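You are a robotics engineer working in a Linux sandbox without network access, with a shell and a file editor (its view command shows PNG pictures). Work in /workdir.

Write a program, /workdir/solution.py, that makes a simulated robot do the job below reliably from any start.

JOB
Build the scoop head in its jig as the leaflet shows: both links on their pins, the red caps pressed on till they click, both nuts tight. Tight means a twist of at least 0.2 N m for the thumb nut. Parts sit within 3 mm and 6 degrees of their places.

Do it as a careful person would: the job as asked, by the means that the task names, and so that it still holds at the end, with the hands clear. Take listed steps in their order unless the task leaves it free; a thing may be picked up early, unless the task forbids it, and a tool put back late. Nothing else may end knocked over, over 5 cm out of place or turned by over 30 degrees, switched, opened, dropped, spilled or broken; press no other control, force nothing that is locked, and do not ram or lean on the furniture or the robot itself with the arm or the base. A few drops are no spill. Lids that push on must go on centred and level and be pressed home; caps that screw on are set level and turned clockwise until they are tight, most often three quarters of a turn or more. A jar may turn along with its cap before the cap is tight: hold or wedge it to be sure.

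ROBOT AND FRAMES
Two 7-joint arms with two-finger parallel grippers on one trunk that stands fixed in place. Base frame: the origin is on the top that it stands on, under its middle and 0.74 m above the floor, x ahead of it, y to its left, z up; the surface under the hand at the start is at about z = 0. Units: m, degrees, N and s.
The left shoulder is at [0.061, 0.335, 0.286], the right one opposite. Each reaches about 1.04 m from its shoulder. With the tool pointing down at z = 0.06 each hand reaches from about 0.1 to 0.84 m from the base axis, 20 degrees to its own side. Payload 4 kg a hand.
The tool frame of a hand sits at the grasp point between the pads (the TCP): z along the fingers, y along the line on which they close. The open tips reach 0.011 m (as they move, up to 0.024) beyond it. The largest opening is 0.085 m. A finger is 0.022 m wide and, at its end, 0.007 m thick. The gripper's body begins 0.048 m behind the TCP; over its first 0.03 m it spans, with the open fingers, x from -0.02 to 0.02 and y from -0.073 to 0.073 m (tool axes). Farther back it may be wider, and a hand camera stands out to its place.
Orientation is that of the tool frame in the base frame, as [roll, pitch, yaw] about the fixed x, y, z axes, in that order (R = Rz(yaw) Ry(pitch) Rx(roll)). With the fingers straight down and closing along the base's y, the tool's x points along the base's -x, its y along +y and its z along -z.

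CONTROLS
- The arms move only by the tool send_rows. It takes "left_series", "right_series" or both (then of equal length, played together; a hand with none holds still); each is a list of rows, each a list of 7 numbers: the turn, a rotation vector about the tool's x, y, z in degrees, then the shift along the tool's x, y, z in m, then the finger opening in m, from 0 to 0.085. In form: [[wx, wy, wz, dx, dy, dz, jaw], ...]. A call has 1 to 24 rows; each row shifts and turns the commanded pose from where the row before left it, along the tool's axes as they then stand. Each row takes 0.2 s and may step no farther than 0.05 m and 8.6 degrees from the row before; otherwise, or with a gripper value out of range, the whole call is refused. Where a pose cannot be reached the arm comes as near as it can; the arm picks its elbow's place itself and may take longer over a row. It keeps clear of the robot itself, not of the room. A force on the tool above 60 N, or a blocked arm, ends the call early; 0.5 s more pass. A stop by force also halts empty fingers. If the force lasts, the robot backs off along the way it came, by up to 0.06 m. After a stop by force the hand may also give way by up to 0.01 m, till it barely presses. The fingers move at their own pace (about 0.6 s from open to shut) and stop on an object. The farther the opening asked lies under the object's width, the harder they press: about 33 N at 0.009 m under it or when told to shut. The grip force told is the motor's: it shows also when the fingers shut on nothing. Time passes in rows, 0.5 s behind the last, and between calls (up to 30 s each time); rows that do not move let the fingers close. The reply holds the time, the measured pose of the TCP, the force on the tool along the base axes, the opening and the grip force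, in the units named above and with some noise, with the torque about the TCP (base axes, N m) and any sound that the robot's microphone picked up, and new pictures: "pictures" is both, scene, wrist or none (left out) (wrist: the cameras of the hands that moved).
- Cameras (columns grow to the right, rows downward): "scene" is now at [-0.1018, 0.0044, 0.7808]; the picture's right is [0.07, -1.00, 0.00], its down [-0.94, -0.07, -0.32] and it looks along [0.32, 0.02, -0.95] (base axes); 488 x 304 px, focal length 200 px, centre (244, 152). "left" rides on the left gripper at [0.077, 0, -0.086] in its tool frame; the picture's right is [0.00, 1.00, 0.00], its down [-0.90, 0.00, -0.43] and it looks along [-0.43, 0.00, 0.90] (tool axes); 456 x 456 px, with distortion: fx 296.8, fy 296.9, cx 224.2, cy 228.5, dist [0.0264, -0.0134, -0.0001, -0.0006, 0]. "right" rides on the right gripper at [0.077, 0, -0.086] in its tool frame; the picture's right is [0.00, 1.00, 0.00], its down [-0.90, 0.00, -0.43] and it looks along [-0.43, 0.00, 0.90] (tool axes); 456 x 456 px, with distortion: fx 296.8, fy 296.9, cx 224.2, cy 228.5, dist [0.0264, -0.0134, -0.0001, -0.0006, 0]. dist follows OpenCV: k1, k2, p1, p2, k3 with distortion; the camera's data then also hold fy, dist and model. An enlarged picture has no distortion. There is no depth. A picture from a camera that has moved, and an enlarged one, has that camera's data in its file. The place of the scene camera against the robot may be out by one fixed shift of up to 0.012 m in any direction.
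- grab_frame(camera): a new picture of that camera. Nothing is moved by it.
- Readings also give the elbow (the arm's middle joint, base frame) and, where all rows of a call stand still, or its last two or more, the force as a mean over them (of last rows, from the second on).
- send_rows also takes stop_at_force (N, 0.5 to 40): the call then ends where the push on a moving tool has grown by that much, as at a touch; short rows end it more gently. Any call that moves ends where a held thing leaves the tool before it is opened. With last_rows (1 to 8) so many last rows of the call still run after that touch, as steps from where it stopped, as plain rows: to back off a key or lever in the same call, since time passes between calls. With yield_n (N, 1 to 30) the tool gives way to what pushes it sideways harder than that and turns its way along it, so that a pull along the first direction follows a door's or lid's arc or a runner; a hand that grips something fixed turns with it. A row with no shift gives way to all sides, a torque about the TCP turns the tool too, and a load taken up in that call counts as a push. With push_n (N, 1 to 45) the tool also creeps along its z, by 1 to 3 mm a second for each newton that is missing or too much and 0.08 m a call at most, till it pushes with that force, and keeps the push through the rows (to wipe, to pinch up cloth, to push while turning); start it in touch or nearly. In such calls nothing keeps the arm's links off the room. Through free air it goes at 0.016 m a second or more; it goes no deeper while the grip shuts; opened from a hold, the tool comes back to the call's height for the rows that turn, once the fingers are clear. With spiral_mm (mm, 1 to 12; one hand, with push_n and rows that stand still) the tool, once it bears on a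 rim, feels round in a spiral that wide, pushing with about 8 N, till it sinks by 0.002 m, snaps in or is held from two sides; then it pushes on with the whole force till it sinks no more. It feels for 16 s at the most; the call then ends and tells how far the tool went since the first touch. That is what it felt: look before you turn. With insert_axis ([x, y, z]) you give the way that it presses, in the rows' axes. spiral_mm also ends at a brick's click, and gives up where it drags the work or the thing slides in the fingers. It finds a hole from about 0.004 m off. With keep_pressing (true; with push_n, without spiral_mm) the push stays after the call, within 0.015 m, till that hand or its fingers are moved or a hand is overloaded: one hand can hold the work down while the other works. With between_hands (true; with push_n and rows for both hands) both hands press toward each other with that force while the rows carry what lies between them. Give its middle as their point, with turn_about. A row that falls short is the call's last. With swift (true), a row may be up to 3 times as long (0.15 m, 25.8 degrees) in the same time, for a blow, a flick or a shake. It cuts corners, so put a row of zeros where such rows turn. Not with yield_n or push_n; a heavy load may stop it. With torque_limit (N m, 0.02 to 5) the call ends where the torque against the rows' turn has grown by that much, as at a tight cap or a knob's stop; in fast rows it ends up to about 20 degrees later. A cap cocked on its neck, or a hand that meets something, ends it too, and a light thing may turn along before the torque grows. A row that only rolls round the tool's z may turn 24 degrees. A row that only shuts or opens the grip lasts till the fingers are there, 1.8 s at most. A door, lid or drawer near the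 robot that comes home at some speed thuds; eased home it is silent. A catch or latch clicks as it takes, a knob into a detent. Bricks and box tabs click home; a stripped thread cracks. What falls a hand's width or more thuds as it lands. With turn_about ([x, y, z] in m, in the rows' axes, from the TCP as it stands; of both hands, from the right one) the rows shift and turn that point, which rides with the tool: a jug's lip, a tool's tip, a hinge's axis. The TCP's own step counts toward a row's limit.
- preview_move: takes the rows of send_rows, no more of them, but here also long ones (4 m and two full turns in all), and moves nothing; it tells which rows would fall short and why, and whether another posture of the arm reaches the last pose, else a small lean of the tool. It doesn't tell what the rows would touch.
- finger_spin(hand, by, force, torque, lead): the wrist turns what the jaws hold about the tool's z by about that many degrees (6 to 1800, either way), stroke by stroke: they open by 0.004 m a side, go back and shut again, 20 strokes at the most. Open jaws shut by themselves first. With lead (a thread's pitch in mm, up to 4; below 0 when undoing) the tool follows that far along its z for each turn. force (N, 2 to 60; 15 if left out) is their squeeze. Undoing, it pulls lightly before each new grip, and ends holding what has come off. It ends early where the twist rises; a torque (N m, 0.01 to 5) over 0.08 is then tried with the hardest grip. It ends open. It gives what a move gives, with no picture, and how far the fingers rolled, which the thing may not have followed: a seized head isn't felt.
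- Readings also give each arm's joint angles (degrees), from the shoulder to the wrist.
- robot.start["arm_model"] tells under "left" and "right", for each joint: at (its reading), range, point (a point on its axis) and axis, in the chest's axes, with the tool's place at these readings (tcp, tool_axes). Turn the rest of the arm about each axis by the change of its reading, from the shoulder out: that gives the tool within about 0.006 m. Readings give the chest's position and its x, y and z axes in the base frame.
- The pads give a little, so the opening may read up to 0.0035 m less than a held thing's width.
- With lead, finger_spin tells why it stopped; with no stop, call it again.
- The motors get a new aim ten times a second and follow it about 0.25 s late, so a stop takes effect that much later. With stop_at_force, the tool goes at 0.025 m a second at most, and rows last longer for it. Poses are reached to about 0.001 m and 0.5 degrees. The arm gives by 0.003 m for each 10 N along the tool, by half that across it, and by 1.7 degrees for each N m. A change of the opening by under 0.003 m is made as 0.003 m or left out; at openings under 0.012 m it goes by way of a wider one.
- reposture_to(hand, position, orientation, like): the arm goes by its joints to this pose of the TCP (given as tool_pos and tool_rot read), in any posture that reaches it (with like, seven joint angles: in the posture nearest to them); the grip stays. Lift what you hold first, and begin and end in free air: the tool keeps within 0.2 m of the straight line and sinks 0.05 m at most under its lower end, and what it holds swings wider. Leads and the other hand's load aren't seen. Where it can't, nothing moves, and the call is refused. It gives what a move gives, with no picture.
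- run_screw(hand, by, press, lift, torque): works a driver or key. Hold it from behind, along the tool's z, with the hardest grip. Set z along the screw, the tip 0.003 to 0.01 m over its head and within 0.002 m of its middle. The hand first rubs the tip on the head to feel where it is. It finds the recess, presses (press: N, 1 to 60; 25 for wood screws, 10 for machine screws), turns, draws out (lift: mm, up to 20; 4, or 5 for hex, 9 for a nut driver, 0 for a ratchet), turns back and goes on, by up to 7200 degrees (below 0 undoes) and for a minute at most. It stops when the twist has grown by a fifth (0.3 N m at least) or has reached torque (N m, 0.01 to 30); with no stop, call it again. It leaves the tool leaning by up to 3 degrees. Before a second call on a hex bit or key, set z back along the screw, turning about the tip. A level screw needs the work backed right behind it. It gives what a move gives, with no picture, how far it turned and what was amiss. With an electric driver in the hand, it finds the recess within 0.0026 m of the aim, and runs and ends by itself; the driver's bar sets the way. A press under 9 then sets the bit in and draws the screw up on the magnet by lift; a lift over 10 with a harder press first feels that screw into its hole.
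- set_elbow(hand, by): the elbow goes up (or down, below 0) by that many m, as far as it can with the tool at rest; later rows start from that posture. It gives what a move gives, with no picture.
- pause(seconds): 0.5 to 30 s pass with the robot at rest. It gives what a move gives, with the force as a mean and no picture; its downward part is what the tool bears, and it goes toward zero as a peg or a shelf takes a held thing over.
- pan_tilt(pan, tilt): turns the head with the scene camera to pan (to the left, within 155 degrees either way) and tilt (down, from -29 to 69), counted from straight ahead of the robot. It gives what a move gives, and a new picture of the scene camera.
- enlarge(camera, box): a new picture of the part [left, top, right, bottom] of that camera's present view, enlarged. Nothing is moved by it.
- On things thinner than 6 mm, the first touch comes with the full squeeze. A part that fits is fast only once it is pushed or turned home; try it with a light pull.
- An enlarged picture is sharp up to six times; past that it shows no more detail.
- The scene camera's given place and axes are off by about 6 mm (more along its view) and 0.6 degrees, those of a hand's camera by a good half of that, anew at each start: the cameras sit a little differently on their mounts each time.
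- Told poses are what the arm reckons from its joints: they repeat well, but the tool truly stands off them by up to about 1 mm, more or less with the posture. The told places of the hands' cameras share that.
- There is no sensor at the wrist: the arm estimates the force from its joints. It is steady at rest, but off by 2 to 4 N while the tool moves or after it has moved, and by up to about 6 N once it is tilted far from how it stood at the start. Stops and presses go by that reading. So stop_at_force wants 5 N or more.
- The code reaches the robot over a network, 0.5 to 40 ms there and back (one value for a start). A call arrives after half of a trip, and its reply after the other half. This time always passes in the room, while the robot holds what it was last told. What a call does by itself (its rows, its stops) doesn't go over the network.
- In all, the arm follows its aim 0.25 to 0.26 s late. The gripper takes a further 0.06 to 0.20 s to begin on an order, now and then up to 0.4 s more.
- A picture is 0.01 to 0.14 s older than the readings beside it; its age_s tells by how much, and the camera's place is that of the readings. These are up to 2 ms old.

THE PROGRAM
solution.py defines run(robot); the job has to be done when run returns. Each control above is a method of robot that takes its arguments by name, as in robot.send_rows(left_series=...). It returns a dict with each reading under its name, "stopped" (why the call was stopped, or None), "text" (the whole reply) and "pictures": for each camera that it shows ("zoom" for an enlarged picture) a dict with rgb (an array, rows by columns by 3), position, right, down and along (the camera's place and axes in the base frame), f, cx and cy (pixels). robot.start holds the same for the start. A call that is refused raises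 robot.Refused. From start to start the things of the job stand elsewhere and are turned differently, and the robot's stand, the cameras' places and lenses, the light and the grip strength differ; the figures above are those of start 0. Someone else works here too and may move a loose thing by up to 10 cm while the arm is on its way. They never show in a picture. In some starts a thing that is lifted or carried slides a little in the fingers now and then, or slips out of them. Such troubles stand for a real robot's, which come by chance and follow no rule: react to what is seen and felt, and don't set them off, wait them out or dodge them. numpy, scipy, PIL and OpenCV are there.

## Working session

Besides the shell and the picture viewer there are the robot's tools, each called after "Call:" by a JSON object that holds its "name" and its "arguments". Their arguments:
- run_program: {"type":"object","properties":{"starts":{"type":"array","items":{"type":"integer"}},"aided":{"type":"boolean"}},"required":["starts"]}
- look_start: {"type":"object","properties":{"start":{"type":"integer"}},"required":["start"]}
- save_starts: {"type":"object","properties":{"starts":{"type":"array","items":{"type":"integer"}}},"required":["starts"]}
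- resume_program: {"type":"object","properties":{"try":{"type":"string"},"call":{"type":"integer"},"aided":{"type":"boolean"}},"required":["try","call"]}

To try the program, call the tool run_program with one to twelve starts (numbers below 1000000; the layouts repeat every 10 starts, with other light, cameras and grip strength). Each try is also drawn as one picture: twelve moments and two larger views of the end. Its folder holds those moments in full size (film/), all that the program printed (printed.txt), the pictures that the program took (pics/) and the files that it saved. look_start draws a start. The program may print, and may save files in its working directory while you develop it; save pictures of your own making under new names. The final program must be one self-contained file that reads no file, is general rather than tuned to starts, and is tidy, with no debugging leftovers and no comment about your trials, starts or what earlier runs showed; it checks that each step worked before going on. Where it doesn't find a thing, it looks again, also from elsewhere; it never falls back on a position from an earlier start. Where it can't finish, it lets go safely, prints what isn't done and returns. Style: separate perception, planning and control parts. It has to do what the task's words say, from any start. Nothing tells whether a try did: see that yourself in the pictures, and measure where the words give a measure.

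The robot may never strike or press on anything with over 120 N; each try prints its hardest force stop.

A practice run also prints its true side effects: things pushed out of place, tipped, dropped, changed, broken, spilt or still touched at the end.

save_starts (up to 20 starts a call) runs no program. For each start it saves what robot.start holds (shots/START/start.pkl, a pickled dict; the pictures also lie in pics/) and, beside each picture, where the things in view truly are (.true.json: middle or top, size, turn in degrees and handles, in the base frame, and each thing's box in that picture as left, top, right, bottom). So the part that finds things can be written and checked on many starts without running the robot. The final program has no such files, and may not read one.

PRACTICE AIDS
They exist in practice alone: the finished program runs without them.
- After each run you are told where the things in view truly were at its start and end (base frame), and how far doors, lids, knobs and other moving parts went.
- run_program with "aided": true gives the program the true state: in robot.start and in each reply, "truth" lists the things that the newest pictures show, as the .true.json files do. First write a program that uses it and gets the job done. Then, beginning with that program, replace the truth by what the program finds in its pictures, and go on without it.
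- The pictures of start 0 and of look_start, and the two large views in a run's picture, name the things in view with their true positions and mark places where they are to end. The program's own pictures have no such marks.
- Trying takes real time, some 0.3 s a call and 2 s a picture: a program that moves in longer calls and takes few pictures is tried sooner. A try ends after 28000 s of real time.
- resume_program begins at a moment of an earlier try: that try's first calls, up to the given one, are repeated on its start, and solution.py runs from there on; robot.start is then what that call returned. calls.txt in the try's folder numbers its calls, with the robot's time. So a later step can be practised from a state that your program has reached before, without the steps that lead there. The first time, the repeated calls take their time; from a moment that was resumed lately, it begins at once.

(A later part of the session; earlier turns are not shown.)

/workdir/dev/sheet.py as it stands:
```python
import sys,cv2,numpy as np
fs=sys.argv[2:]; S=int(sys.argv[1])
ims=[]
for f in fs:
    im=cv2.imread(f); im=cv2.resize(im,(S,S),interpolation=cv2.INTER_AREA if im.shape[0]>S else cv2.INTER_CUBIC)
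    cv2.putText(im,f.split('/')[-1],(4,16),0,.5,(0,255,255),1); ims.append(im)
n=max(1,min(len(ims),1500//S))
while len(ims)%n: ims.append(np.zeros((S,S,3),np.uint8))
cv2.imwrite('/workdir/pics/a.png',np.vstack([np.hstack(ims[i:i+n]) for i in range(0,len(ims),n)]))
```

View /workdir/pics/a.png

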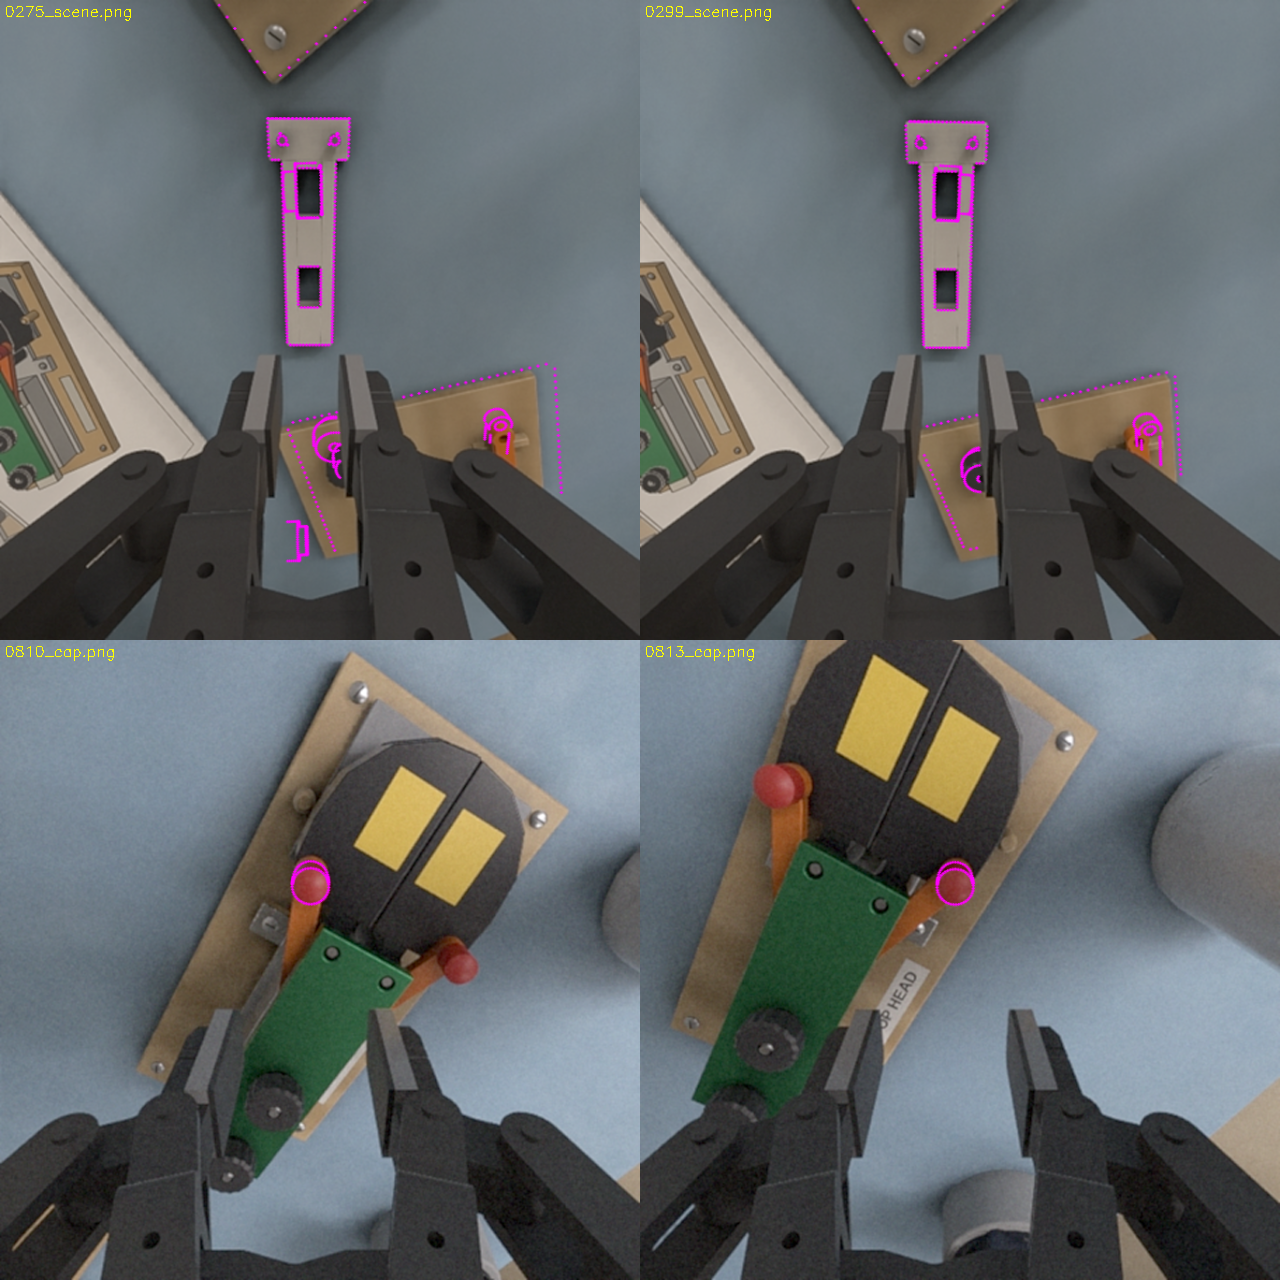

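```bash
cd /workdir; sed -n 470,804p src/30_perception.py
```

```text
# The colour that gives each kind of thing away, and the range of its patch's area.
CLUES = {JIG: (WOOD, 1500, 30000), BOARD: (WOOD, 4000, 30000), COVER: (GREEN, 1200, 12000),
         JAWS[1]: (YELLOW, 200, 1100), JAWS[-1]: (YELLOW, 200, 1100), SLIDER: (PALE, 700, 7000),
         LINK: (ORANGE, 120, 2200), CAP: (RED, 50, 500), BUSH: (YELLOW, 25, 400), NUT: (DARK, 250, 1500)}


def either_way(shape, pose):
    """The cover's outline does not tell which way round it lies."""
    return [pose, pose @ shape.half_turns[2]] if shape is COVER else [pose]


def best_fit(views, shape, guesses, prior, reach, others=Solids()):
    return max((fit_edges(views, shape, guess, prior, reach, others) for guess in guesses),
               key=lambda fit: fit.support)


def resting_level(view, shape, point):
    """How high a part lies, going by the colours round it: the table, a board or the cover."""
    flags = view.flags_at(point + at_height(circle(0, 0, min(shape.radius + 4, 24), 24), 0))
    if (flags & (WOOD | GREEN) > 0).sum() <= 0.6 * (flags & BLUE > 0).sum():
        return 0.0
    return 15.0 if shape is LINK else 8.0


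def identify(view, shape, point, rest):
    """The thing that lies like `rest` where the picture shows that point, and how sure that is; or None."""
    point = view.ground(view.project(point), carry(rest, shape.anchor)[2])[0]
    pose = search_colours(view, shape, point, 0.4 * shape.radius, rest)
    share, sureness = colour_match(view, Thing(shape, pose))
    if share < 0.3 or sureness < 0.6:
        return None
    prior = firmness(5, 5, 1.5, 0.5, 0.5, 3 if shape.symmetry else 0.1)
    fit = best_fit([view], shape, either_way(shape, pose), prior, shape.grain)
    share, sureness = colour_match(view, Thing(shape, fit.pose))
    least_share, least_support = (0.45, 0.56) if shape in (NUT, SLIDER) else (0.3, 0.35)
    if share < least_share or sureness < 0.7 or fit.support < least_support:
        return None
    return Thing(shape, fit.pose), sureness + fit.support + 0.2 * share


def find_things(view, shapes, table):
    """The things of these kinds that a picture shows, with how sure each is."""
    found = []
    for shape in shapes:
        paint, least, most = CLUES[shape]
        for point, area in view.blobs(paint, shape.anchor[2]):
            if least < area < most and table.inset(point) > -20:
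                level = 0.0 if shape in (JIG, BOARD, COVER) else resting_level(view, shape, point)
                finding = identify(view, shape, point, shift(z=level))
                if not finding and not shape.symmetry:
                    finding = identify(view, shape, point, raised(tipped(shape, turn(1, 90)), level))
                found += [finding] if finding else []
    kept = []
    for thing, sureness in sorted(found, key=lambda item: -item[1] - item[0].shape.radius / 400):
        if not any(overlap(thing, other) for other, _ in kept):
            kept.append((thing, sureness))
    return kept


def alike(a, b):
    """Whether two findings are the same thing."""
    return a.shape is b.shape and math.dist(a.centre, b.centre) < 14 + a.shape.radius / 2


def overlap(a, b):
    """Whether two findings claim the same place. Small parts may lie on flat ones."""
    small, large = sorted((a, b), key=lambda thing: thing.shape.radius)
    if large.shape in (BOARD, COVER) and small.shape is not large.shape:
        return False
    return large.solids.distance([small.centre])[0] < 3


class Scene:
    """What is known of the table: the loose things on it and the parts already in the jig."""

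    def __init__(self, view):
        self.table = find_table(view)
        self.leaflet = find_leaflet(view, self.table)
        self.jig = None
        self.loose = []
        self.decoys = []        # what looked like a part from afar, but is none
        self.fitted = {}        # by step, with poses in the jig's frame
        self.astray = set()     # the kinds of which a part may lie anywhere and in any way
        self.misses = []        # the grasps that were tried in vain since a part was last taken
        self.cells = self.table.grid(20)
        self.seen, self.bare = np.zeros((2, len(self.cells)), bool)

    def assembly(self):
        if self.jig is None:
            return []
        return [self.jig] + [Thing(part.shape, self.jig.pose @ part.pose) for part in self.fitted.values()]

    def backdrop(self):
        return [self.leaflet] if self.leaflet else []

    def of_kind(self, shape):
        return [thing for thing in self.loose if thing.shape is shape]

    def lacking(self, shape):
        """How many parts of this kind are not in the jig yet."""
        return PARTS_LIST[shape] - sum(part.shape is shape for part in self.fitted.values())

    def knows(self, shape):
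        """Whether the search for this kind is over; if a part went astray, all have to be accounted for."""
        if shape in self.astray:
            return sum(part.sure for part in self.of_kind(shape)) >= self.lacking(shape)
        return bool(self.jig if shape is JIG else self.of_kind(shape))

    def lose(self, part):
        """Notes that a part has fallen from there."""
        self.astray.add(part.shape)
        self.seen &= np.hypot(*(self.cells - part.centre)[:, :2].T) > 350

    def forget(self):
        """Keeps only the loose things that were examined."""
        self.loose = [thing for thing in self.loose if thing.sure]
        self.seen[:] = False

    def spots(self):
        """For each cell, a point just above whatever is known to stand there."""
        solids, spots = solids_of(self.assembly() + self.loose), self.cells + (0, 0, 8)
        for _ in range(12):
            spots[solids.distance(spots) < 4, 2] += 8
        return spots

    def nearest(self, shape, point, within):
        near = [thing for thing in self.of_kind(shape) if math.dist(thing.centre, point) < within]
        return min(near, key=lambda thing: math.dist(thing.centre, point), default=None)

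    def correct(self, offset):
        """Shifts all that is known, once it is clear how far off the head camera is."""
        for thing in filter(None, [self.table, self.leaflet, *self.loose, *self.decoys]):
            thing.pose = shift(*offset) @ thing.pose
        self.cells += offset

    def riders(self, part):
        """The loose parts that lie on this one."""
        return [thing for thing in self.loose if part.shape.symmetry and not thing.shape.symmetry
                and thing.centre[2] > part.centre[2]
                and part.solids.distance([(*thing.centre[:2], part.centre[2])])[0] < 4]

    def on_jig(self, part):
        return self.jig.solids.distance([(*part.centre[:2], 5)])[0] < 0

    def update(self, view):
        """Replaces what was known of the part of the table that the picture shows."""
        for thing in self.backdrop():
            view.blank_out(thing, 10)
        if self.jig is None:
            self.jig = next((jig for jig, _ in find_things(view, [JIG], self.table)), None)
        kept = [thing for thing in self.loose if thing.sure and not is_gone(view, thing)]
        for thing in self.assembly() + kept:
            view.blank_out(thing, 3)
        wanted = [BOARD, *filter(self.lacking, PARTS_LIST)]
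        found = [thing for thing, _ in find_things(view, wanted, self.table)
                 if not any(alike(thing, other) for other in self.decoys + kept)
                 and not any(overlap(thing, other) for other in kept)]
        screens = solids_of(thing for thing in found if thing.shape.height > 20).grown(-1)

        def still_believed(old):
            if old.sure or old.shape not in wanted or any(alike(new, old) or overlap(new, old) for new in found):
                return old in kept
            points = np.r_[carry(old.pose, old.shape.marks), old.centre + at_height(circle(0, 0, 22, 12), 0)]
            hidden = (view.flags_at(points) == BLOCKED) | screens.hide(view.eye, points)
            return hidden.mean() > 0.05 or not old.toppled and colours_show(view, old, screens)

        self.loose = [thing for thing in self.loose if still_believed(thing)] + found
        flags = view.flags_at(self.cells[:, None] + at_height(np.r_[circle(0, 0, 9, 8), [(0, 0)]], 0))
        shown = (flags != BLOCKED).all(1) & ~screens.hide(view.eye, self.cells)
        self.bare[shown] = (flags[shown] & BLUE > 0).all(1)
        self.seen |= shown & (view.flags_at(self.cells[:, None] + at_height(circle(0, 0, 22, 6), 10)) != BLOCKED).all(1)

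    def surroundings(self, part):
        """What is known to stand about a part."""
        return self.assembly() + [thing for thing in self.loose if thing is not part and thing.shape is not BOARD
                                  and not alike(thing, part) and (thing.sure or not overlap(thing, part))]

    def no_smaller(self, shape):
        """The loose things of other kinds that are large enough to be mistaken for this one."""
        return [thing for thing in self.loose if thing.shape is not shape and thing.shape.radius > shape.radius - 1]

    def suspects(self, view, shape):
        """What may be a fallen part of this kind, on the table or on the jig; the likeliest first."""
        known = self.assembly() + [thing for thing in self.loose if thing.sure or thing in self.no_smaller(shape)]
        view.flags = view.colours.copy()
        for thing in lookalikes(shape, known) + self.backdrop():
            view.blank_out(thing, 1.5)
        (thickness, width, length), ground, found = shape.sizes, solids_of(known), []
        for paint in shape.patch_paints[:2]:
            for point, area in view.blobs(paint, thickness / 2, thickness / 4):
                ray = np.linspace(view.ground(view.project(point), SAFE_LEVEL)[0], point, 50)
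                point = ray[np.argmax(np.r_[ground.distance(ray[1:] - (0, 0, 2)) < 0, True])]
                if (0.2 * thickness < area / length < 1.8 * width and self.table.inset(point) > 0
                        and not any(alike(Thing(shape, shift(*point - shape.centre)), other)
                                    for other in self.decoys + [thing for _, thing in found])):
                    fit = fit_fallen([view], shape, point, known)
                    found.append((fit.support, Thing(shape, fit.pose)))
        return [thing for support, thing in sorted(found, key=lambda item: -item[0]) if support > 0.55]

    def sight_jig(self, view, guesses):
        """Fits the jig in a picture from a camera that may sit some way off its place."""
        guesses = guesses + [search_colours(view, JIG, carry(self.jig.pose, JIG.anchor), 40)]
        guesses += [self.jig.pose @ shift(x) for x in (0, -12, 12)]
        return best_fit([view], JIG, guesses, firmness(8, 8, 8, 1, 1, 3), 8, solids_of(self.assembly()[1:]))

    def measure_loose(self, views, part, least):
        """Refits a loose part in some close views. Returns whether that share of its edges shows."""
        fit = fit_loose(views, part, solids_of(self.surroundings(part)).grown(-1))
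        if fit.support > least:
            part.pose = fit.pose
            self.loose = [thing for thing in self.loose if thing is not part] + [part]
        return fit.support > least

    def measure_fallen(self, views, part, guess):
        """Refits what may be a part, however it lies. Returns how well it fits; 0 if it is something else."""
        known = self.surroundings(part)
        fit, others = fit_fallen(views, part.shape, part.centre, known, [part.pose, guess]), solids_of(known).grown(-1)
        part.pose = fit.pose
        rivals = [thing for thing in self.no_smaller(part.shape) if overlap(thing, part)]
        if any(fit_loose(views, rival, Solids()).support > max(0.8, fit.support - 0.1) for rival in rivals):
            return 0.0
        return fit.support * (1 if any(colours_show(view, part, others) for view in views) else 0.6)

    def settled(self, part):
        """Whether this finding has been examined already."""
        return (any(alike(part, decoy) for decoy in self.decoys)
                or any(thing.sure and math.dist(thing.centre, part.centre) < 0.8 * thing.shape.radius
                       for thing in self.of_kind(part.shape)))

    def confirm(self, part):
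        part.sure = True
        if lean_of(part.pose) < (2 if part.shape.symmetry else 8):
            part.pose = flat(*part.centre, yaw_of(part.pose)) @ shift(*-part.shape.centre)
        self.loose = [thing for thing in self.loose if not overlap(thing, part)
                      and thing is not part and (thing.sure or not alike(thing, part))] + [part]

    def dismiss(self, part):
        self.loose = [thing for thing in self.loose if thing is not part]
        self.decoys.append(part)

    def measure_jig(self, views, others=Solids()):
        """Refits the jig. Returns whether it was found about where it was."""
        others += solids_of(self.assembly()[1:] + [thing for thing in self.loose if thing.shape.height > 30])
        fit = fit_edges(views, JIG, self.jig.pose, firmness(1.5, 1.5, 0.35, 0.05, 0.05, 0.3), 2.5, others)
        if fit.support < 0.8:
            guesses = [self.jig.pose @ flat(0, y, 0, yaw) for y, yaw in ((0, 0), (2, 0), (-2, 0), (0, 1.3), (0, -1.3))]
            wider = best_fit(views, JIG, guesses, firmness(3, 3, 0.6, 0.1, 0.1, 0.8), 5, others)
            fit = wider if wider.support > fit.support + 0.05 else fit
        if fit.support > 0.6:
            self.jig.pose = fit.pose
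        return fit.support > 0.6

    def measure_fitted(self, views, part, guess, prior, others=Solids()):
        """Fits a part in the jig; the guess and the result are in the jig's frame."""
        others += solids_of([self.jig] + [Thing(other.shape, self.jig.pose @ other.pose)
                                          for other in self.fitted.values() if other is not part]).grown(-0.5)
        fit = fit_edges(views, part.shape, self.jig.pose @ guess, prior, 3, others)
        return replace(fit, pose=inv(self.jig.pose) @ fit.pose)

    def measure_linkage(self, views, others=Solids()):
        """Refits the parts that can still move in the jig: the jaws turn and the slider slides."""
        for part in self.fitted.values():
            if part.shape in JAWS.values():
                fit = self.measure_fitted(views, part, part.pose, firmness(0.1, 0.1, 0.1, 0.03, 0.03, 1.5), others)
                part.pose = fit.pose if fit.support > 0.5 else part.pose
            elif part.shape is SLIDER:
                fits = [self.measure_fitted(views, part, shift(SLIDER_X - lag, 0, BLOCK_TOP),
                                            firmness(2, 0.3, 0.1, 0.03, 0.03, 0.3), others) for lag in range(-1, 12, 3)]
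                part.pose = max((fit for fit in fits if fit.support > 0.65 and fit.shown > 0.18), default=part,
                                key=lambda fit: fit.support - 0.008 * apart(fit.pose, part.pose)).pose


def fit_loose(views, part, others):
    """Fits a part that lies as it is known to, or else flat on the table or on something low."""
    shape, view = part.shape, views[0]
    spin = 3 if shape.symmetry else 0.1
    if part.sure:
        tilt, axes = 2 if part.toppled else 0.1, block_diag(part.pose[:3, :3], np.eye(3))
        prior = axes.T @ firmness(2, 2, 0.8, tilt, tilt, spin) @ axes
        return fit_edges(views, shape.fallen, part.pose, prior, 3, others)

    def in_line(pose):
        """The pose, moved until the first view shows it where it shows the part."""
        centre = carry(pose, shape.centre)
        return shift(*view.ground(view.project(part.centre), centre[2])[0] - centre) @ pose

    guesses = [in_line(pose) for level in (0, 8, 15)[:2 + (shape is LINK)]
               for pose in either_way(shape, flat(z=level, yaw=yaw_of(part.pose)))]
    return best_fit(views, shape, guesses, firmness(3, 3, 0.8, 0.05, 0.05, spin), 3, others)


def fit_held(view, held, tool):
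    """Fits a part in the fingers; they fix it along their closing line, but it may have slid between them."""
    def merit(fit):
        slide = math.dist(carry(fit.pose, shape.centre), carry(believed, shape.centre))
        return fit.support - 0.01 * slide - 0.005 * angle_between(fit.pose, believed)

    shape, believed = held.shape if lean_of(held.pose) > 110 else held.shape.fallen, tool @ held.pose
    swing = 3 if held.shape in JAWS.values() else 0.5 if shape.symmetry else 0.1
    axes = block_diag(held.pose[:3, :3], held.pose[:3, :3])
    firm = axes.T @ firmness(1.5, 0.5, 0.8, 0.3, 0.7, swing) @ axes
    slack = axes.T @ firmness(3, 0.5, 2, 0.3, 4, 2 * swing) @ axes
    fits = [fit_edges([view], shape, believed, firm, reach) for reach in (2, 5)]
    if max(fit.support for fit in fits) < 0.8:
        slides = itertools.product((-4.5, 0, 4.5), (-3, 0, 4), (-8, 0, 8))
        guesses = [tool @ shift(x, 0, z + 20) @ turn(1, tilt) @ shift(z=-20) @ held.pose for x, z, tilt in slides]
        rough = shape if shape.symmetry else held.shape.fallen
        slid = max((fit_edges([view], rough, guess, slack, 3) for guess in guesses), key=merit)
        fits.append(fit_edges([view], shape, slid.pose, firm, 1.5))
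    return max(fits, key=merit)


def calibrate(mount, sightings):
    """Finds how the camera sits on the hand, and where the jig is; None if the sightings disagree.

    Each sighting is the tool's pose and a fit of the jig that was made with the old mount.
    """
    def errors(x):
        jig = jig_pose @ from_step(x[6:])
        steps = [x[:6] / (3, 3, 3, 0.4, 0.4, 0.4), [jig[2, 3] / 0.5, jig[2, 0] / 0.002, jig[2, 1] / 0.002]]
        steps += [whiten @ to_step(inv(jig) @ tool @ mount @ from_step(x[:6]) @ seen) for tool, seen, whiten in terms]
        return np.concatenate(steps)

    jig_pose = sightings[0][1].pose
    wobble = np.linalg.inv(firmness(0.2, 0.2, 0.2, 0.05, 0.05, 0.05))
    terms = [(tool, inv(tool @ mount) @ fit.pose,
              np.linalg.cholesky(np.linalg.inv(np.linalg.inv(fit.information) + wobble)).T)
             for tool, fit in sightings]
    x = least_squares(errors, np.zeros(12), loss="soft_l1", f_scale=2.0).x
    true_mount, jig_pose = mount @ from_step(x[:6]), jig_pose @ from_step(x[6:])
    misses = [np.linalg.norm((inv(jig_pose) @ tool @ true_mount @ seen)[:3, 3]) for tool, seen, _ in terms]
    if max(misses) < 2:
        return true_mount, jig_pose
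    worst = np.argmax(misses)
    return calibrate(mount, sightings[:worst] + sightings[worst + 1:]) if len(sightings) > 2 else None
```

```bash
cd /workdir; sed -n 533,563p runs/046_start95/log.txt | cut -c1-230; echo ......; sed -n 887,1010p runs/046_start95/log.txt | grep -v 'pause\|search\|calibrate' | cut -c1-210 | grep -v '\. send_rows [lr] [0-9]*  \[' 
```

```text
[355 571s t=456] === STEP right link
[355 571s t=456] search jig
[355 571s t=456] search link
[356 575s t=460]   . send_rows r 11  [ 213.1 -773.5  220.1] [-155.1    0.1    0. ] w 20.1 F [-0.3  0.   1.3] | right joints allow a turn about the tool's z of: [280.0, -140.0]
[357 576s t=461]   . pause r  {'seconds': 0.5} [ 212.8 -773.4  220. ] [-155.1    0.1   -0.1] w 20.1 F [-0.7  0.2  0.4] | 
[358 577s t=461]   update 0.3 s cap 349,-332,-0; nut 305,-11,9; board 362,191,-1; cap 165,291,-2; nut 391,143,8; board 272,-618,-0; cover 260,-413,0; link 216,-623,14; nut 280,-614,8
[358 577s t=461] choose  (-12.0,-24.2,61.0 yaw -20.6 lean 0.0)
[358 579s t=461]   choose -> right link at (215.9,-623.1,14.0 yaw 95.9 lean 0.2) grasp (217.0,-634.0,40.0 yaw 95.9 lean 179.8) open 23.4 merit 19 direct False onward False rest 0 goal (348.0,-191.7,0.0 yaw 90.0 lean 0.0) 2.2s
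[358 579s t=461] calibrate right
[358 579s t=461] look_at_part right 
[359 583s t=466]   . send_rows r 13  [ 219.3 -632.9  149. ] [179.9   0.1  96.2] w 20.1 F [1.4 1.9 0.2] | right joints allow a turn about the tool's z of: [360.0, -100.0]
[360 585s t=469]   . reposture_to r   [ 219.7 -632.6  148.8] [179.8  -0.2  96. ] w 20.1 F [1.4 2.6 0. ] | 
[361 586s t=470]   . pause r  {'seconds': 0.5} [ 219.6 -632.5  148.6] [179.8  -0.2  96. ] w 20.1 F [1.4 2.6 0. ] | 
[362 587s t=470]   update 0.2 s cap 349,-332,-0; nut 305,-11,9; board 362,191,-1; cap 165,291,-2; nut 391,143,8; cover 260,-413,0; board 271,-618,-1; link 214,-624,14; nut 279,-616,8
[363 588s t=470]     fit_loose link [363] (214.0,-624.2,14.1 yaw 96.0 lean 0.0) d [0.14 0.32 0.42 0.06 0.17 0.03] sup 0.99
[363 588s t=470] choose  (-12.0,-24.2,61.0 yaw -20.6 lean 0.0) right
[363 591s t=470]   choose -> right link at (214.0,-624.2,14.1 yaw 96.0 lean 0.0) grasp (215.2,-635.1,40.1 yaw 96.0 lean 180.0) open 23.4 merit 20 direct False onward False rest 0 goal (348.3,-231.7,0.0 yaw 90.0 lean 0.0) 3.3s
[363 591s t=470] pick right  
[364 593s t=474]   . send_rows r 1  [ 215.  -635.4  136.6] [-180.     0.2   96. ] w 22.8 F [ 1.7  1.  -0.9] | right joints allow a turn about the tool's z of: [360.0, -90.0]
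[365 595s t=475]   . send_rows r 5  [ 214.7 -635.6   56. ] [-179.9    0.2   96. ] w 23.1 F [ 2.1  0.7 -0.3] | right joints allow a turn about the tool's z of: [360.0, -90.0]
[366 595s t=476]   . pause r  {'seconds': 0.5} [ 214.9 -636.    56. ] [-180.     0.2   96. ] w 23.1 F [2.7 0.1 0.6] | 
[367 596s t=476]     fit_loose link [367] (213.7,-625.1,14.2 yaw 95.9 lean 0.0) d [-0.88  0.39  0.08 -0.   -0.   -0.08] sup 0.93
[367 596s t=476]     fit_loose link [367, 363] (214.1,-625.9,10.1 yaw 96.1 lean 0.0) d [-0.87 -0.31 -4.15 -0.    0.01  0.18] sup 0.73
[368 597s t=477]   . send_rows r 1  [ 215.3 -635.9   52. ] [-179.9    0.2   96. ] w 22.8 F [0.7 1.8 2.3] | right joints allow a turn about the tool's z of: [360.0, -80.0]
[369 598s t=478]   . send_rows r 1  [ 215.9 -637.5   52. ] [-180.     0.3   96. ] w 23.1 F [1.  2.6 0.6] | right joints allow a turn about the tool's z of: [360.0, -80.0]
[370 600s t=479]   . send_rows r 4 {'stop_at_force': 8} [ 214.9 -637.3   39.4] [-180.     0.2   96. ] w 22.8 F [2.5 2.  1.4] | right joints allow a turn about the tool's z of: [360.0, -80.0] stopped in row 4 (right hand): the forc
[371 601s t=480]   . send_rows r 3  [ 216.  -635.1   56.5] [179.8  -0.2  96. ] w 23.1 F [ 2.2  1.1 -0.2] | right joints allow a turn about the tool's z of: [360.0, -80.0]
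[371 601s t=480]   !! Trouble the fingers met something at the link
[372 603s t=482]   . send_rows r 3  [ 215.6 -635.3   64.5] [179.8  -0.2  96. ] w 23.1 F [0.3 1.  0. ] | right joints allow a turn about the tool's z of: [360.0, -90.0]
[373 604s t=483]   . send_rows r 4  [ 216.1 -635.6  136.1] [179.8  -0.2  96. ] w 23.1 F [1.5 2.5 0.9] | right joints allow a turn about the tool's z of: [360.0, -90.0]
[373 604s t=483] === STEP right link
......
[552 922s t=711]   !! Trouble the cover shifted in the fingers
[552 922s t=711] lay_aside right
[552 923s t=711] put_down right (487.4,-418.0,0.0 yaw 30.0 lean 0.0)
[553 925s t=713]   !! Trouble the cover slipped out
[553 925s t=713] === STEP cover
[569 937s t=713]   update 0.3 s board 273,-618,-1; nut 280,-616,9; board 357,188,-4; nut 384,140,8; cover 412,-466,-0
[569 938s t=713]   suspects 569 1.5 s ['[ 401. -460.   31.] 23']
[569 938s t=713] examine right 
[572 945s t=717]   update 0.1 s board 273,-618,-1; nut 280,-616,9; board 357,188,-4; nut 384,140,8; cover 417,-464,-1
[573 947s t=717]     fit_fallen cover [573] (413.4,-397.9,1.2 yaw 94.4 lean 6.1) d [ 1.39 68.34 -2.44 -4.03 -5.55 94.26] sup 0.84
[576 953s t=722]   update 0.1 s board 273,-618,-1; nut 280,-616,9; board 357,188,-4; nut 384,140,8; cover 417,-462,-2
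[577 956s t=722]     fit_fallen cover [577, 573] (413.4,-397.3,0.5 yaw 94.2 lean 4.3) d [-4.7  66.56 -3.89 -3.13 -3.6  94.1 ] sup 0.88
[581 963s t=729]   update 0.1 s board 273,-618,-1; nut 280,-616,9; board 357,188,-4; nut 384,140,8; cover 417,-463,-2
[582 966s t=729]     fit_fallen cover [582, 577, 573] (413.1,-396.3,1.6 yaw 94.2 lean 6.5) d [-4.72 66.87 -2.77 -4.66 -5.54 94.09] sup 0.72
[582 967s t=729] choose  (0.0,0.0,71.0 yaw 0.0 lean 0.0)
[582 967s t=729]   choose -> right cover at (413.1,-396.3,1.6 yaw 94.2 lean 6.5) grasp (416.8,-481.4,24.2 yaw -85.8 lean 173.5) open 57.8 merit 20 direct True onward False rest 0 goal (226.9,-224.7,71.5 yaw -90
[582 967s t=729] look_at_part right 
[586 975s t=737]   update 0.0 s board 273,-618,-1; nut 280,-616,9; board 357,188,-4; nut 384,140,8; cover 418,-462,2
[587 975s t=737]     fit_loose cover [587] (414.0,-397.0,-0.4 yaw 94.1 lean 6.5) d [-0.74 -0.62 -1.99 -0.   -0.04 -0.08] sup 0.98
[587 975s t=737] choose  (0.0,0.0,71.0 yaw 0.0 lean 0.0) right
[587 976s t=737]   choose -> right cover at (414.0,-397.0,-0.4 yaw 94.1 lean 6.5) grasp (416.2,-463.2,22.4 yaw -85.9 lean 173.5) open 57.8 merit 20 direct True onward False rest 0 goal (226.9,-224.7,71.5 yaw -9
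[587 976s t=737] pick right  
[591 979s t=741]     fit_loose cover [591] (414.0,-397.3,-1.1 yaw 94.2 lean 6.5) d [-0.28  0.17 -0.69  0.   -0.01  0.09] sup 0.9
[591 979s t=741]     fit_loose cover [591, 587] (414.0,-397.1,-1.7 yaw 94.2 lean 6.5) d [ 0.13 -0.02 -0.67  0.   -0.01 -0.03] sup 0.94
[593 982s t=744]   . send_rows r 5 {'stop_at_force': 8} [ 415.5 -462.6   23.5] [-173.6    0.3  -86. ] w 58.5 F [1.1 0.5 1.9] | right joints allow a turn about the tool's z of: [180.0, -310.0] stopped in row 5 (
[594 983s t=745]   !! Trouble the fingers met something at the cover
[596 985s t=747] === STEP cover
[596 985s t=747] choose  (0.0,0.0,71.0 yaw 0.0 lean 0.0)
[596 985s t=747]   choose -> right cover at (414.0,-397.1,-1.7 yaw 94.2 lean 6.5) grasp (417.7,-482.3,20.9 yaw -85.8 lean 173.5) open 57.8 merit 19 direct True onward False rest 0 goal (226.9,-224.7,71.5 yaw -9
[596 985s t=747] look_at_part right 
[599 989s t=749]   update 0.1 s board 273,-618,-1; nut 280,-616,9; board 357,188,-4; nut 384,140,8; cover 418,-463,-2
[600 990s t=749]     fit_loose cover [600] (414.0,-397.0,-2.0 yaw 94.2 lean 6.5) d [ 0.09  0.08 -0.3  -0.   -0.    0.02] sup 0.93
[600 990s t=749] choose  (0.0,0.0,71.0 yaw 0.0 lean 0.0) right
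[600 990s t=749]   choose -> right cover at (414.0,-397.0,-2.0 yaw 94.2 lean 6.5) grasp (417.7,-482.2,20.5 yaw -85.8 lean 173.5) open 57.8 merit 19 direct True onward False rest 0 goal (226.9,-224.7,71.5 yaw -9
[600 990s t=749] pick right  
[604 996s t=753]     fit_loose cover [604] (414.2,-396.9,-1.5 yaw 94.2 lean 6.5) d [ 0.16 -0.25  0.47  0.    0.01 -0.04] sup 0.89
[604 996s t=753]     fit_loose cover [604, 600] (414.1,-397.0,-1.6 yaw 94.2 lean 6.4) d [-0.12  0.12 -0.07  0.    0.01  0.02] sup 0.9
[607 1000s t=756]   . send_rows r 5 {'stop_at_force': 8} [ 417.1 -482.8   23.6] [-173.8    0.3  -86. ] w 58.5 F [2.6 1.6 1.6] | right joints allow a turn about the tool's z of: [180.0, -300.0] stopped in row 5 
[608 1001s t=758]   !! Trouble the fingers met something at the cover
[610 1003s t=760] stand_back
[610 1003s t=760] make_way left 
[612 1009s t=766]   make_way -> True 5.4s
[612 1009s t=766] make_way right 
[613 1012s t=769]   make_way -> True 3.3s
[629 1023s t=769]   update 0.3 s cover 418,-463,-2; board 355,187,-2; nut 384,140,8
[629 1023s t=769] === STEP cover
[629 1023s t=769] choose  (0.0,0.0,71.0 yaw 0.0 lean 0.0)
[629 1023s t=769]   choose -> right cover at (414.1,-397.0,-1.6 yaw 94.2 lean 6.4) grasp (418.8,-497.1,20.9 yaw -85.8 lean 173.6) open 57.8 merit 18 direct True onward False rest 0 goal (226.9,-224.7,71.5 yaw -
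[629 1023s t=769] look_at_part right 
[632 1028s t=774]   update 0.1 s cover 418,-463,-2; board 355,187,-2; nut 384,140,8
[633 1029s t=774]     fit_loose cover [633] (414.1,-397.0,-2.0 yaw 94.2 lean 6.4) d [ 0.04  0.01 -0.39  0.   -0.01  0.03] sup 0.94
[633 1029s t=774] choose  (0.0,0.0,71.0 yaw 0.0 lean 0.0) right
[633 1029s t=774]   choose -> right cover at (414.1,-397.0,-2.0 yaw 94.2 lean 6.4) grasp (418.9,-497.0,20.5 yaw -85.8 lean 173.6) open 57.8 merit 18 direct True onward False rest 0 goal (226.9,-224.7,71.5 yaw -
[633 1029s t=774] pick right  
[637 1032s t=778]     fit_loose cover [637] (414.3,-396.6,-1.4 yaw 94.1 lean 6.4) d [ 0.35 -0.32  0.56  0.01  0.01 -0.1 ] sup 0.9
[637 1032s t=778]     fit_loose cover [637, 633] (414.2,-396.9,-1.4 yaw 94.2 lean 6.4) d [-0.31  0.14  0.09  0.    0.02  0.06] sup 0.89
[641 1036s t=782]   . send_rows r 5 {'stop_at_force': 8} [ 419.5 -497.7   23.3] [-173.6    0.1  -85.7] w 58.8 F [2.8 1.8 5.3] | right joints allow a turn about the tool's z of: [180.0, -300.0]
[644 1041s t=787]   !! Trouble the fingers did not get the cover
[646 1043s t=789] === STEP cover
[646 1043s t=789] choose  (0.0,0.0,71.0 yaw 0.0 lean 0.0)
[646 1043s t=789]   choose -> right cover at (414.2,-396.9,-1.4 yaw 94.2 lean 6.4) grasp (417.8,-482.0,21.3 yaw -85.8 lean 173.6) open 57.8 merit 7 direct True onward False rest 0 goal (226.9,-224.7,71.5 yaw -9
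[646 1043s t=789] look_at_part right 
[649 1046s t=791]   update 0.1 s board 355,187,-2; nut 384,140,8; cover 419,-463,-1
[650 1046s t=791]     fit_loose cover [650] (414.1,-397.9,-1.6 yaw 93.7 lean 6.4) d [-0.94  0.19 -0.25  0.   -0.   -0.47] sup 0.17
[650 1046s t=791] examine right 
```

```bash
cd /workdir; sed -n 1010,1072p runs/046_start95/log.txt | grep -v 'pause\|search\|calibrate' | cut -c1-210 | grep -v '\. send_rows [lr] [0-9]*  \[' | head -30; grep -n "^\[64[1-4]" runs/046_start95/log.txt | cut -c1-140; python3 dev/sheet.py 430 runs/046_start95/ov/0573_cover.png runs/046_start95/ov/0577_cover.png runs/046_start95/ov/0582_cover.png runs/046_start95/ov/0587_cover.png runs/046_start95/ov/0591_cover.png runs/046_start95/ov/0650_cover.png; grep -n "def make_cover" -A22 src/20_models.py
```

```text
[650 1046s t=791] examine right 
[653 1049s t=793]   update 0.1 s board 355,187,-2; nut 384,140,8; cover 419,-463,-1
[654 1050s t=793]     fit_fallen cover [654] (408.2,-512.9,146.4 yaw -97.9 lean 83.9) d [ -10.4   -50.07  144.19 -106.33   16.85 -115.91] sup 0.78
[656 1055s t=798]   . reposture_to r   [ 418.7 -382.1  163.9] [179.7 -40.2 -90. ] w 57.6 F [1.3 0.2 3.3] | 
[658 1058s t=799]   update 0.2 s board 355,187,-2; nut 384,140,8; cover 416,-485,146; board 271,-617,-1; cover 441,-462,-2; nut 280,-613,8
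[659 1062s t=799]     fit_fallen cover [659, 654] (434.2,-396.4,-1.2 yaw 95.6 lean 2.1) d [ 18.23  89.03 -87.92   1.42   1.83  95.62] sup 0.92
[665 1074s t=812]   update 0.0 s board 355,187,-2; nut 384,140,8; cover 441,-462,-1; board 271,-617,-1; cover 441,-462,-2; nut 280,-613,8
[666 1078s t=812]     fit_fallen cover [666, 659, 654] (434.1,-396.3,-0.4 yaw 95.6 lean 0.5) d [-6.73 65.83 -3.4  -0.08  0.51 95.61] sup 0.93
[666 1078s t=812] choose  (0.0,0.0,71.0 yaw 0.0 lean 0.0) right
[666 1078s t=812]   choose -> right cover at (434.1,-396.3,-0.0 yaw 95.6 lean 0.0) grasp (440.5,-461.9,23.3 yaw -84.4 lean 180.0) open 57.8 merit 29 direct True onward False rest 0 goal (226.9,-224.7,71.5 yaw -
[666 1078s t=812] pick right  
[670 1086s t=819]     fit_loose cover [670] (434.5,-396.0,-1.2 yaw 95.7 lean 0.0) d [ 0.23 -0.45 -1.17 -0.   -0.03  0.12] sup 1.0
[670 1087s t=819]     fit_loose cover [670, 654, 659, 666] (434.4,-396.2,-0.4 yaw 95.5 lean 0.1) d [-0.23  0.15  0.75  0.01  0.08 -0.25] sup 0.87
[672 1088s t=821]   . send_rows r 3 {'stop_at_force': 8} [ 440.5 -461.9   22.8] [179.8  -0.1 -84.6] w 57.6 F [1.2 2.3 0.9] | right joints allow a turn about the tool's z of: [170.0, -310.0]
[675 1093s t=826] insert right cover 
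[675 1093s t=826] aim right cover 
[680 1104s t=836]   . reposture_to r   [ 239.9 -146.6  134.1] [179.5  -0.3  34.7] w 45.9 F [-0.9 -0.2 -1.7] | 
[683 1109s t=840] look_at_load right
[684 1109s t=840]     fit_held cover [684] (226.0,-224.9,109.0 yaw -90.1 lean 1.0) d [ 0.26 -1.32 -3.23  0.07 -0.92 -0.16] sup 0.89
[684 1109s t=840]     fit jig [683, 684] (226.4,-224.3,-0.1 yaw -90.3 lean 0.1) d [-0.35 -0.48 -0.54 -0.   -0.01 -0.18] sup 0.94
[686 1112s t=842] slide_on right cover (227.9,-158.6,98.2 yaw 89.9 lean 179.0)
[687 1117s t=845]   . send_rows r 11 {'stop_at_force': 8} [ 228.3 -158.9   97.5] [-179.7   -1.1   90. ] w 45.9 F [0.9 1.2 1.6] | right joints allow a turn about the tool's z of: [330.0, -230.0] stopped in row 1
[690 1122s t=848] seen_in_place right cover
[693 1125s t=850]     fit jig [693] (226.7,-224.4,0.0 yaw -90.3 lean 0.1) d [ 0.1   0.31  0.08  0.    0.01 -0.07] sup 0.89
[693 1125s t=850]     fit left jaw [693] (240.6,-224.2,21.6 yaw -90.3 lean 0.1) d [ 0.04 -0.03  0.04  0.   -0.   -0.9 ] sup 0.97
[693 1125s t=850]     fit right jaw [693] (212.7,-224.2,21.5 yaw -91.6 lean 0.1) d [ 0.06 -0.03  0.05  0.   -0.   -0.85] sup 0.92
[693 1125s t=850]     fit slider [693] (226.8,-179.5,52.1 yaw -90.1 lean 0.1) d [-0.9  -0.15  0.    0.    0.    0.28] sup 0.96
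[693 1125s t=850]     fit slider [693] (226.8,-179.5,52.1 yaw -90.1 lean 0.1) d [ 2.09 -0.15 -0.    0.   -0.    0.28] sup 0.96
[693 1125s t=850]     fit slider [693] (226.9,-174.4,52.1 yaw -90.0 lean 0.1) d [-0.   -0.15  0.    0.    0.    0.28] sup 0.78
[693 1125s t=850]     fit slider [693] (226.9,-171.4,52.1 yaw -90.0 lean 0.1) d [-0.   -0.16  0.    0.    0.    0.29] sup 0.75
992:[641 1036s t=782]   . send_rows r 5 {'stop_at_force': 8} [ 419.5 -497.7   23.3] [-173.6    0.1  -85.7] w 58.8 F [2.8 1.8 5.3] | right jo
993:[642 1039s t=784]   . send_rows r 1  [ 422.  -499.2   32.5] [-173.     0.4  -85.7] w 0.0 F [0.2 0.8 1.4] | right joints allow a turn abo
994:[643 1040s t=786]   . send_rows r 1  [ 422.3 -499.2   32.1] [-172.9    0.4  -85.7] w 57.6 F [ 0.  -0.2  1.3] | right joints allow a turn
995:[644 1041s t=787]   . send_rows r 2  [ 418.3 -496.8   42.1] [-173.6    0.1  -85.7] w 57.6 F [1.5 0.3 2.2] | right joints allow a turn ab
996:[644 1041s t=787]   !! Trouble the fingers did not get the cover
302:def make_cover():
303-    """The origin lies between the two holes for the pivots."""
304-    top = 8.0
305-    shape = Shape("cover", GREEN, 6, (-66, 0, top), grip=Grip([(-66, 0), (-85, 0), (-100, 0)], top, 6.4, 45.8),
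306-                  spare_grips=[Grip([(-40, 0), (-120, 0), (-12, 0)], top, 6.4, 45.8)])
307-    shape.reversible = True
308-    outline = rectangle(-140, 7.9, -22.9, 22.9)
309-    shape.block(outline, 0, top)
310-    shape.rim(outline, top)
311-    shape.rim(outline, 0, 0.3)
312-    shape.wall(outline, 0, top)
313-    for x, y in [(0, PIVOT_Y), (0, -PIVOT_Y)] + [(x, 0) for x in STUD_XS]:
314-        shape.arc(x, y, 3.6, top, 2)
315-    shape.patch(-137, 5, -20, 20, top, 12, 2)
316-    shape.patch(-137, 5, -7, 7, top, 5, 2)
317-    return shape
318-
319-
320-def make_nut():
321-    shape = Shape("nut", DARK, 3, (0, 0, 13), 0, Grip([(0, 0)], 18.0, 12.0, 26.5))
322-    shape.roughness, shape.patch_paints = 0.25, [DARK, DARK | NEUTRAL]
323-    shape.rod(0, 0, 9.4, 0, 6, 0.5)
324-    shape.rod(0, 0, 13, 6, 17, 0.7)
```

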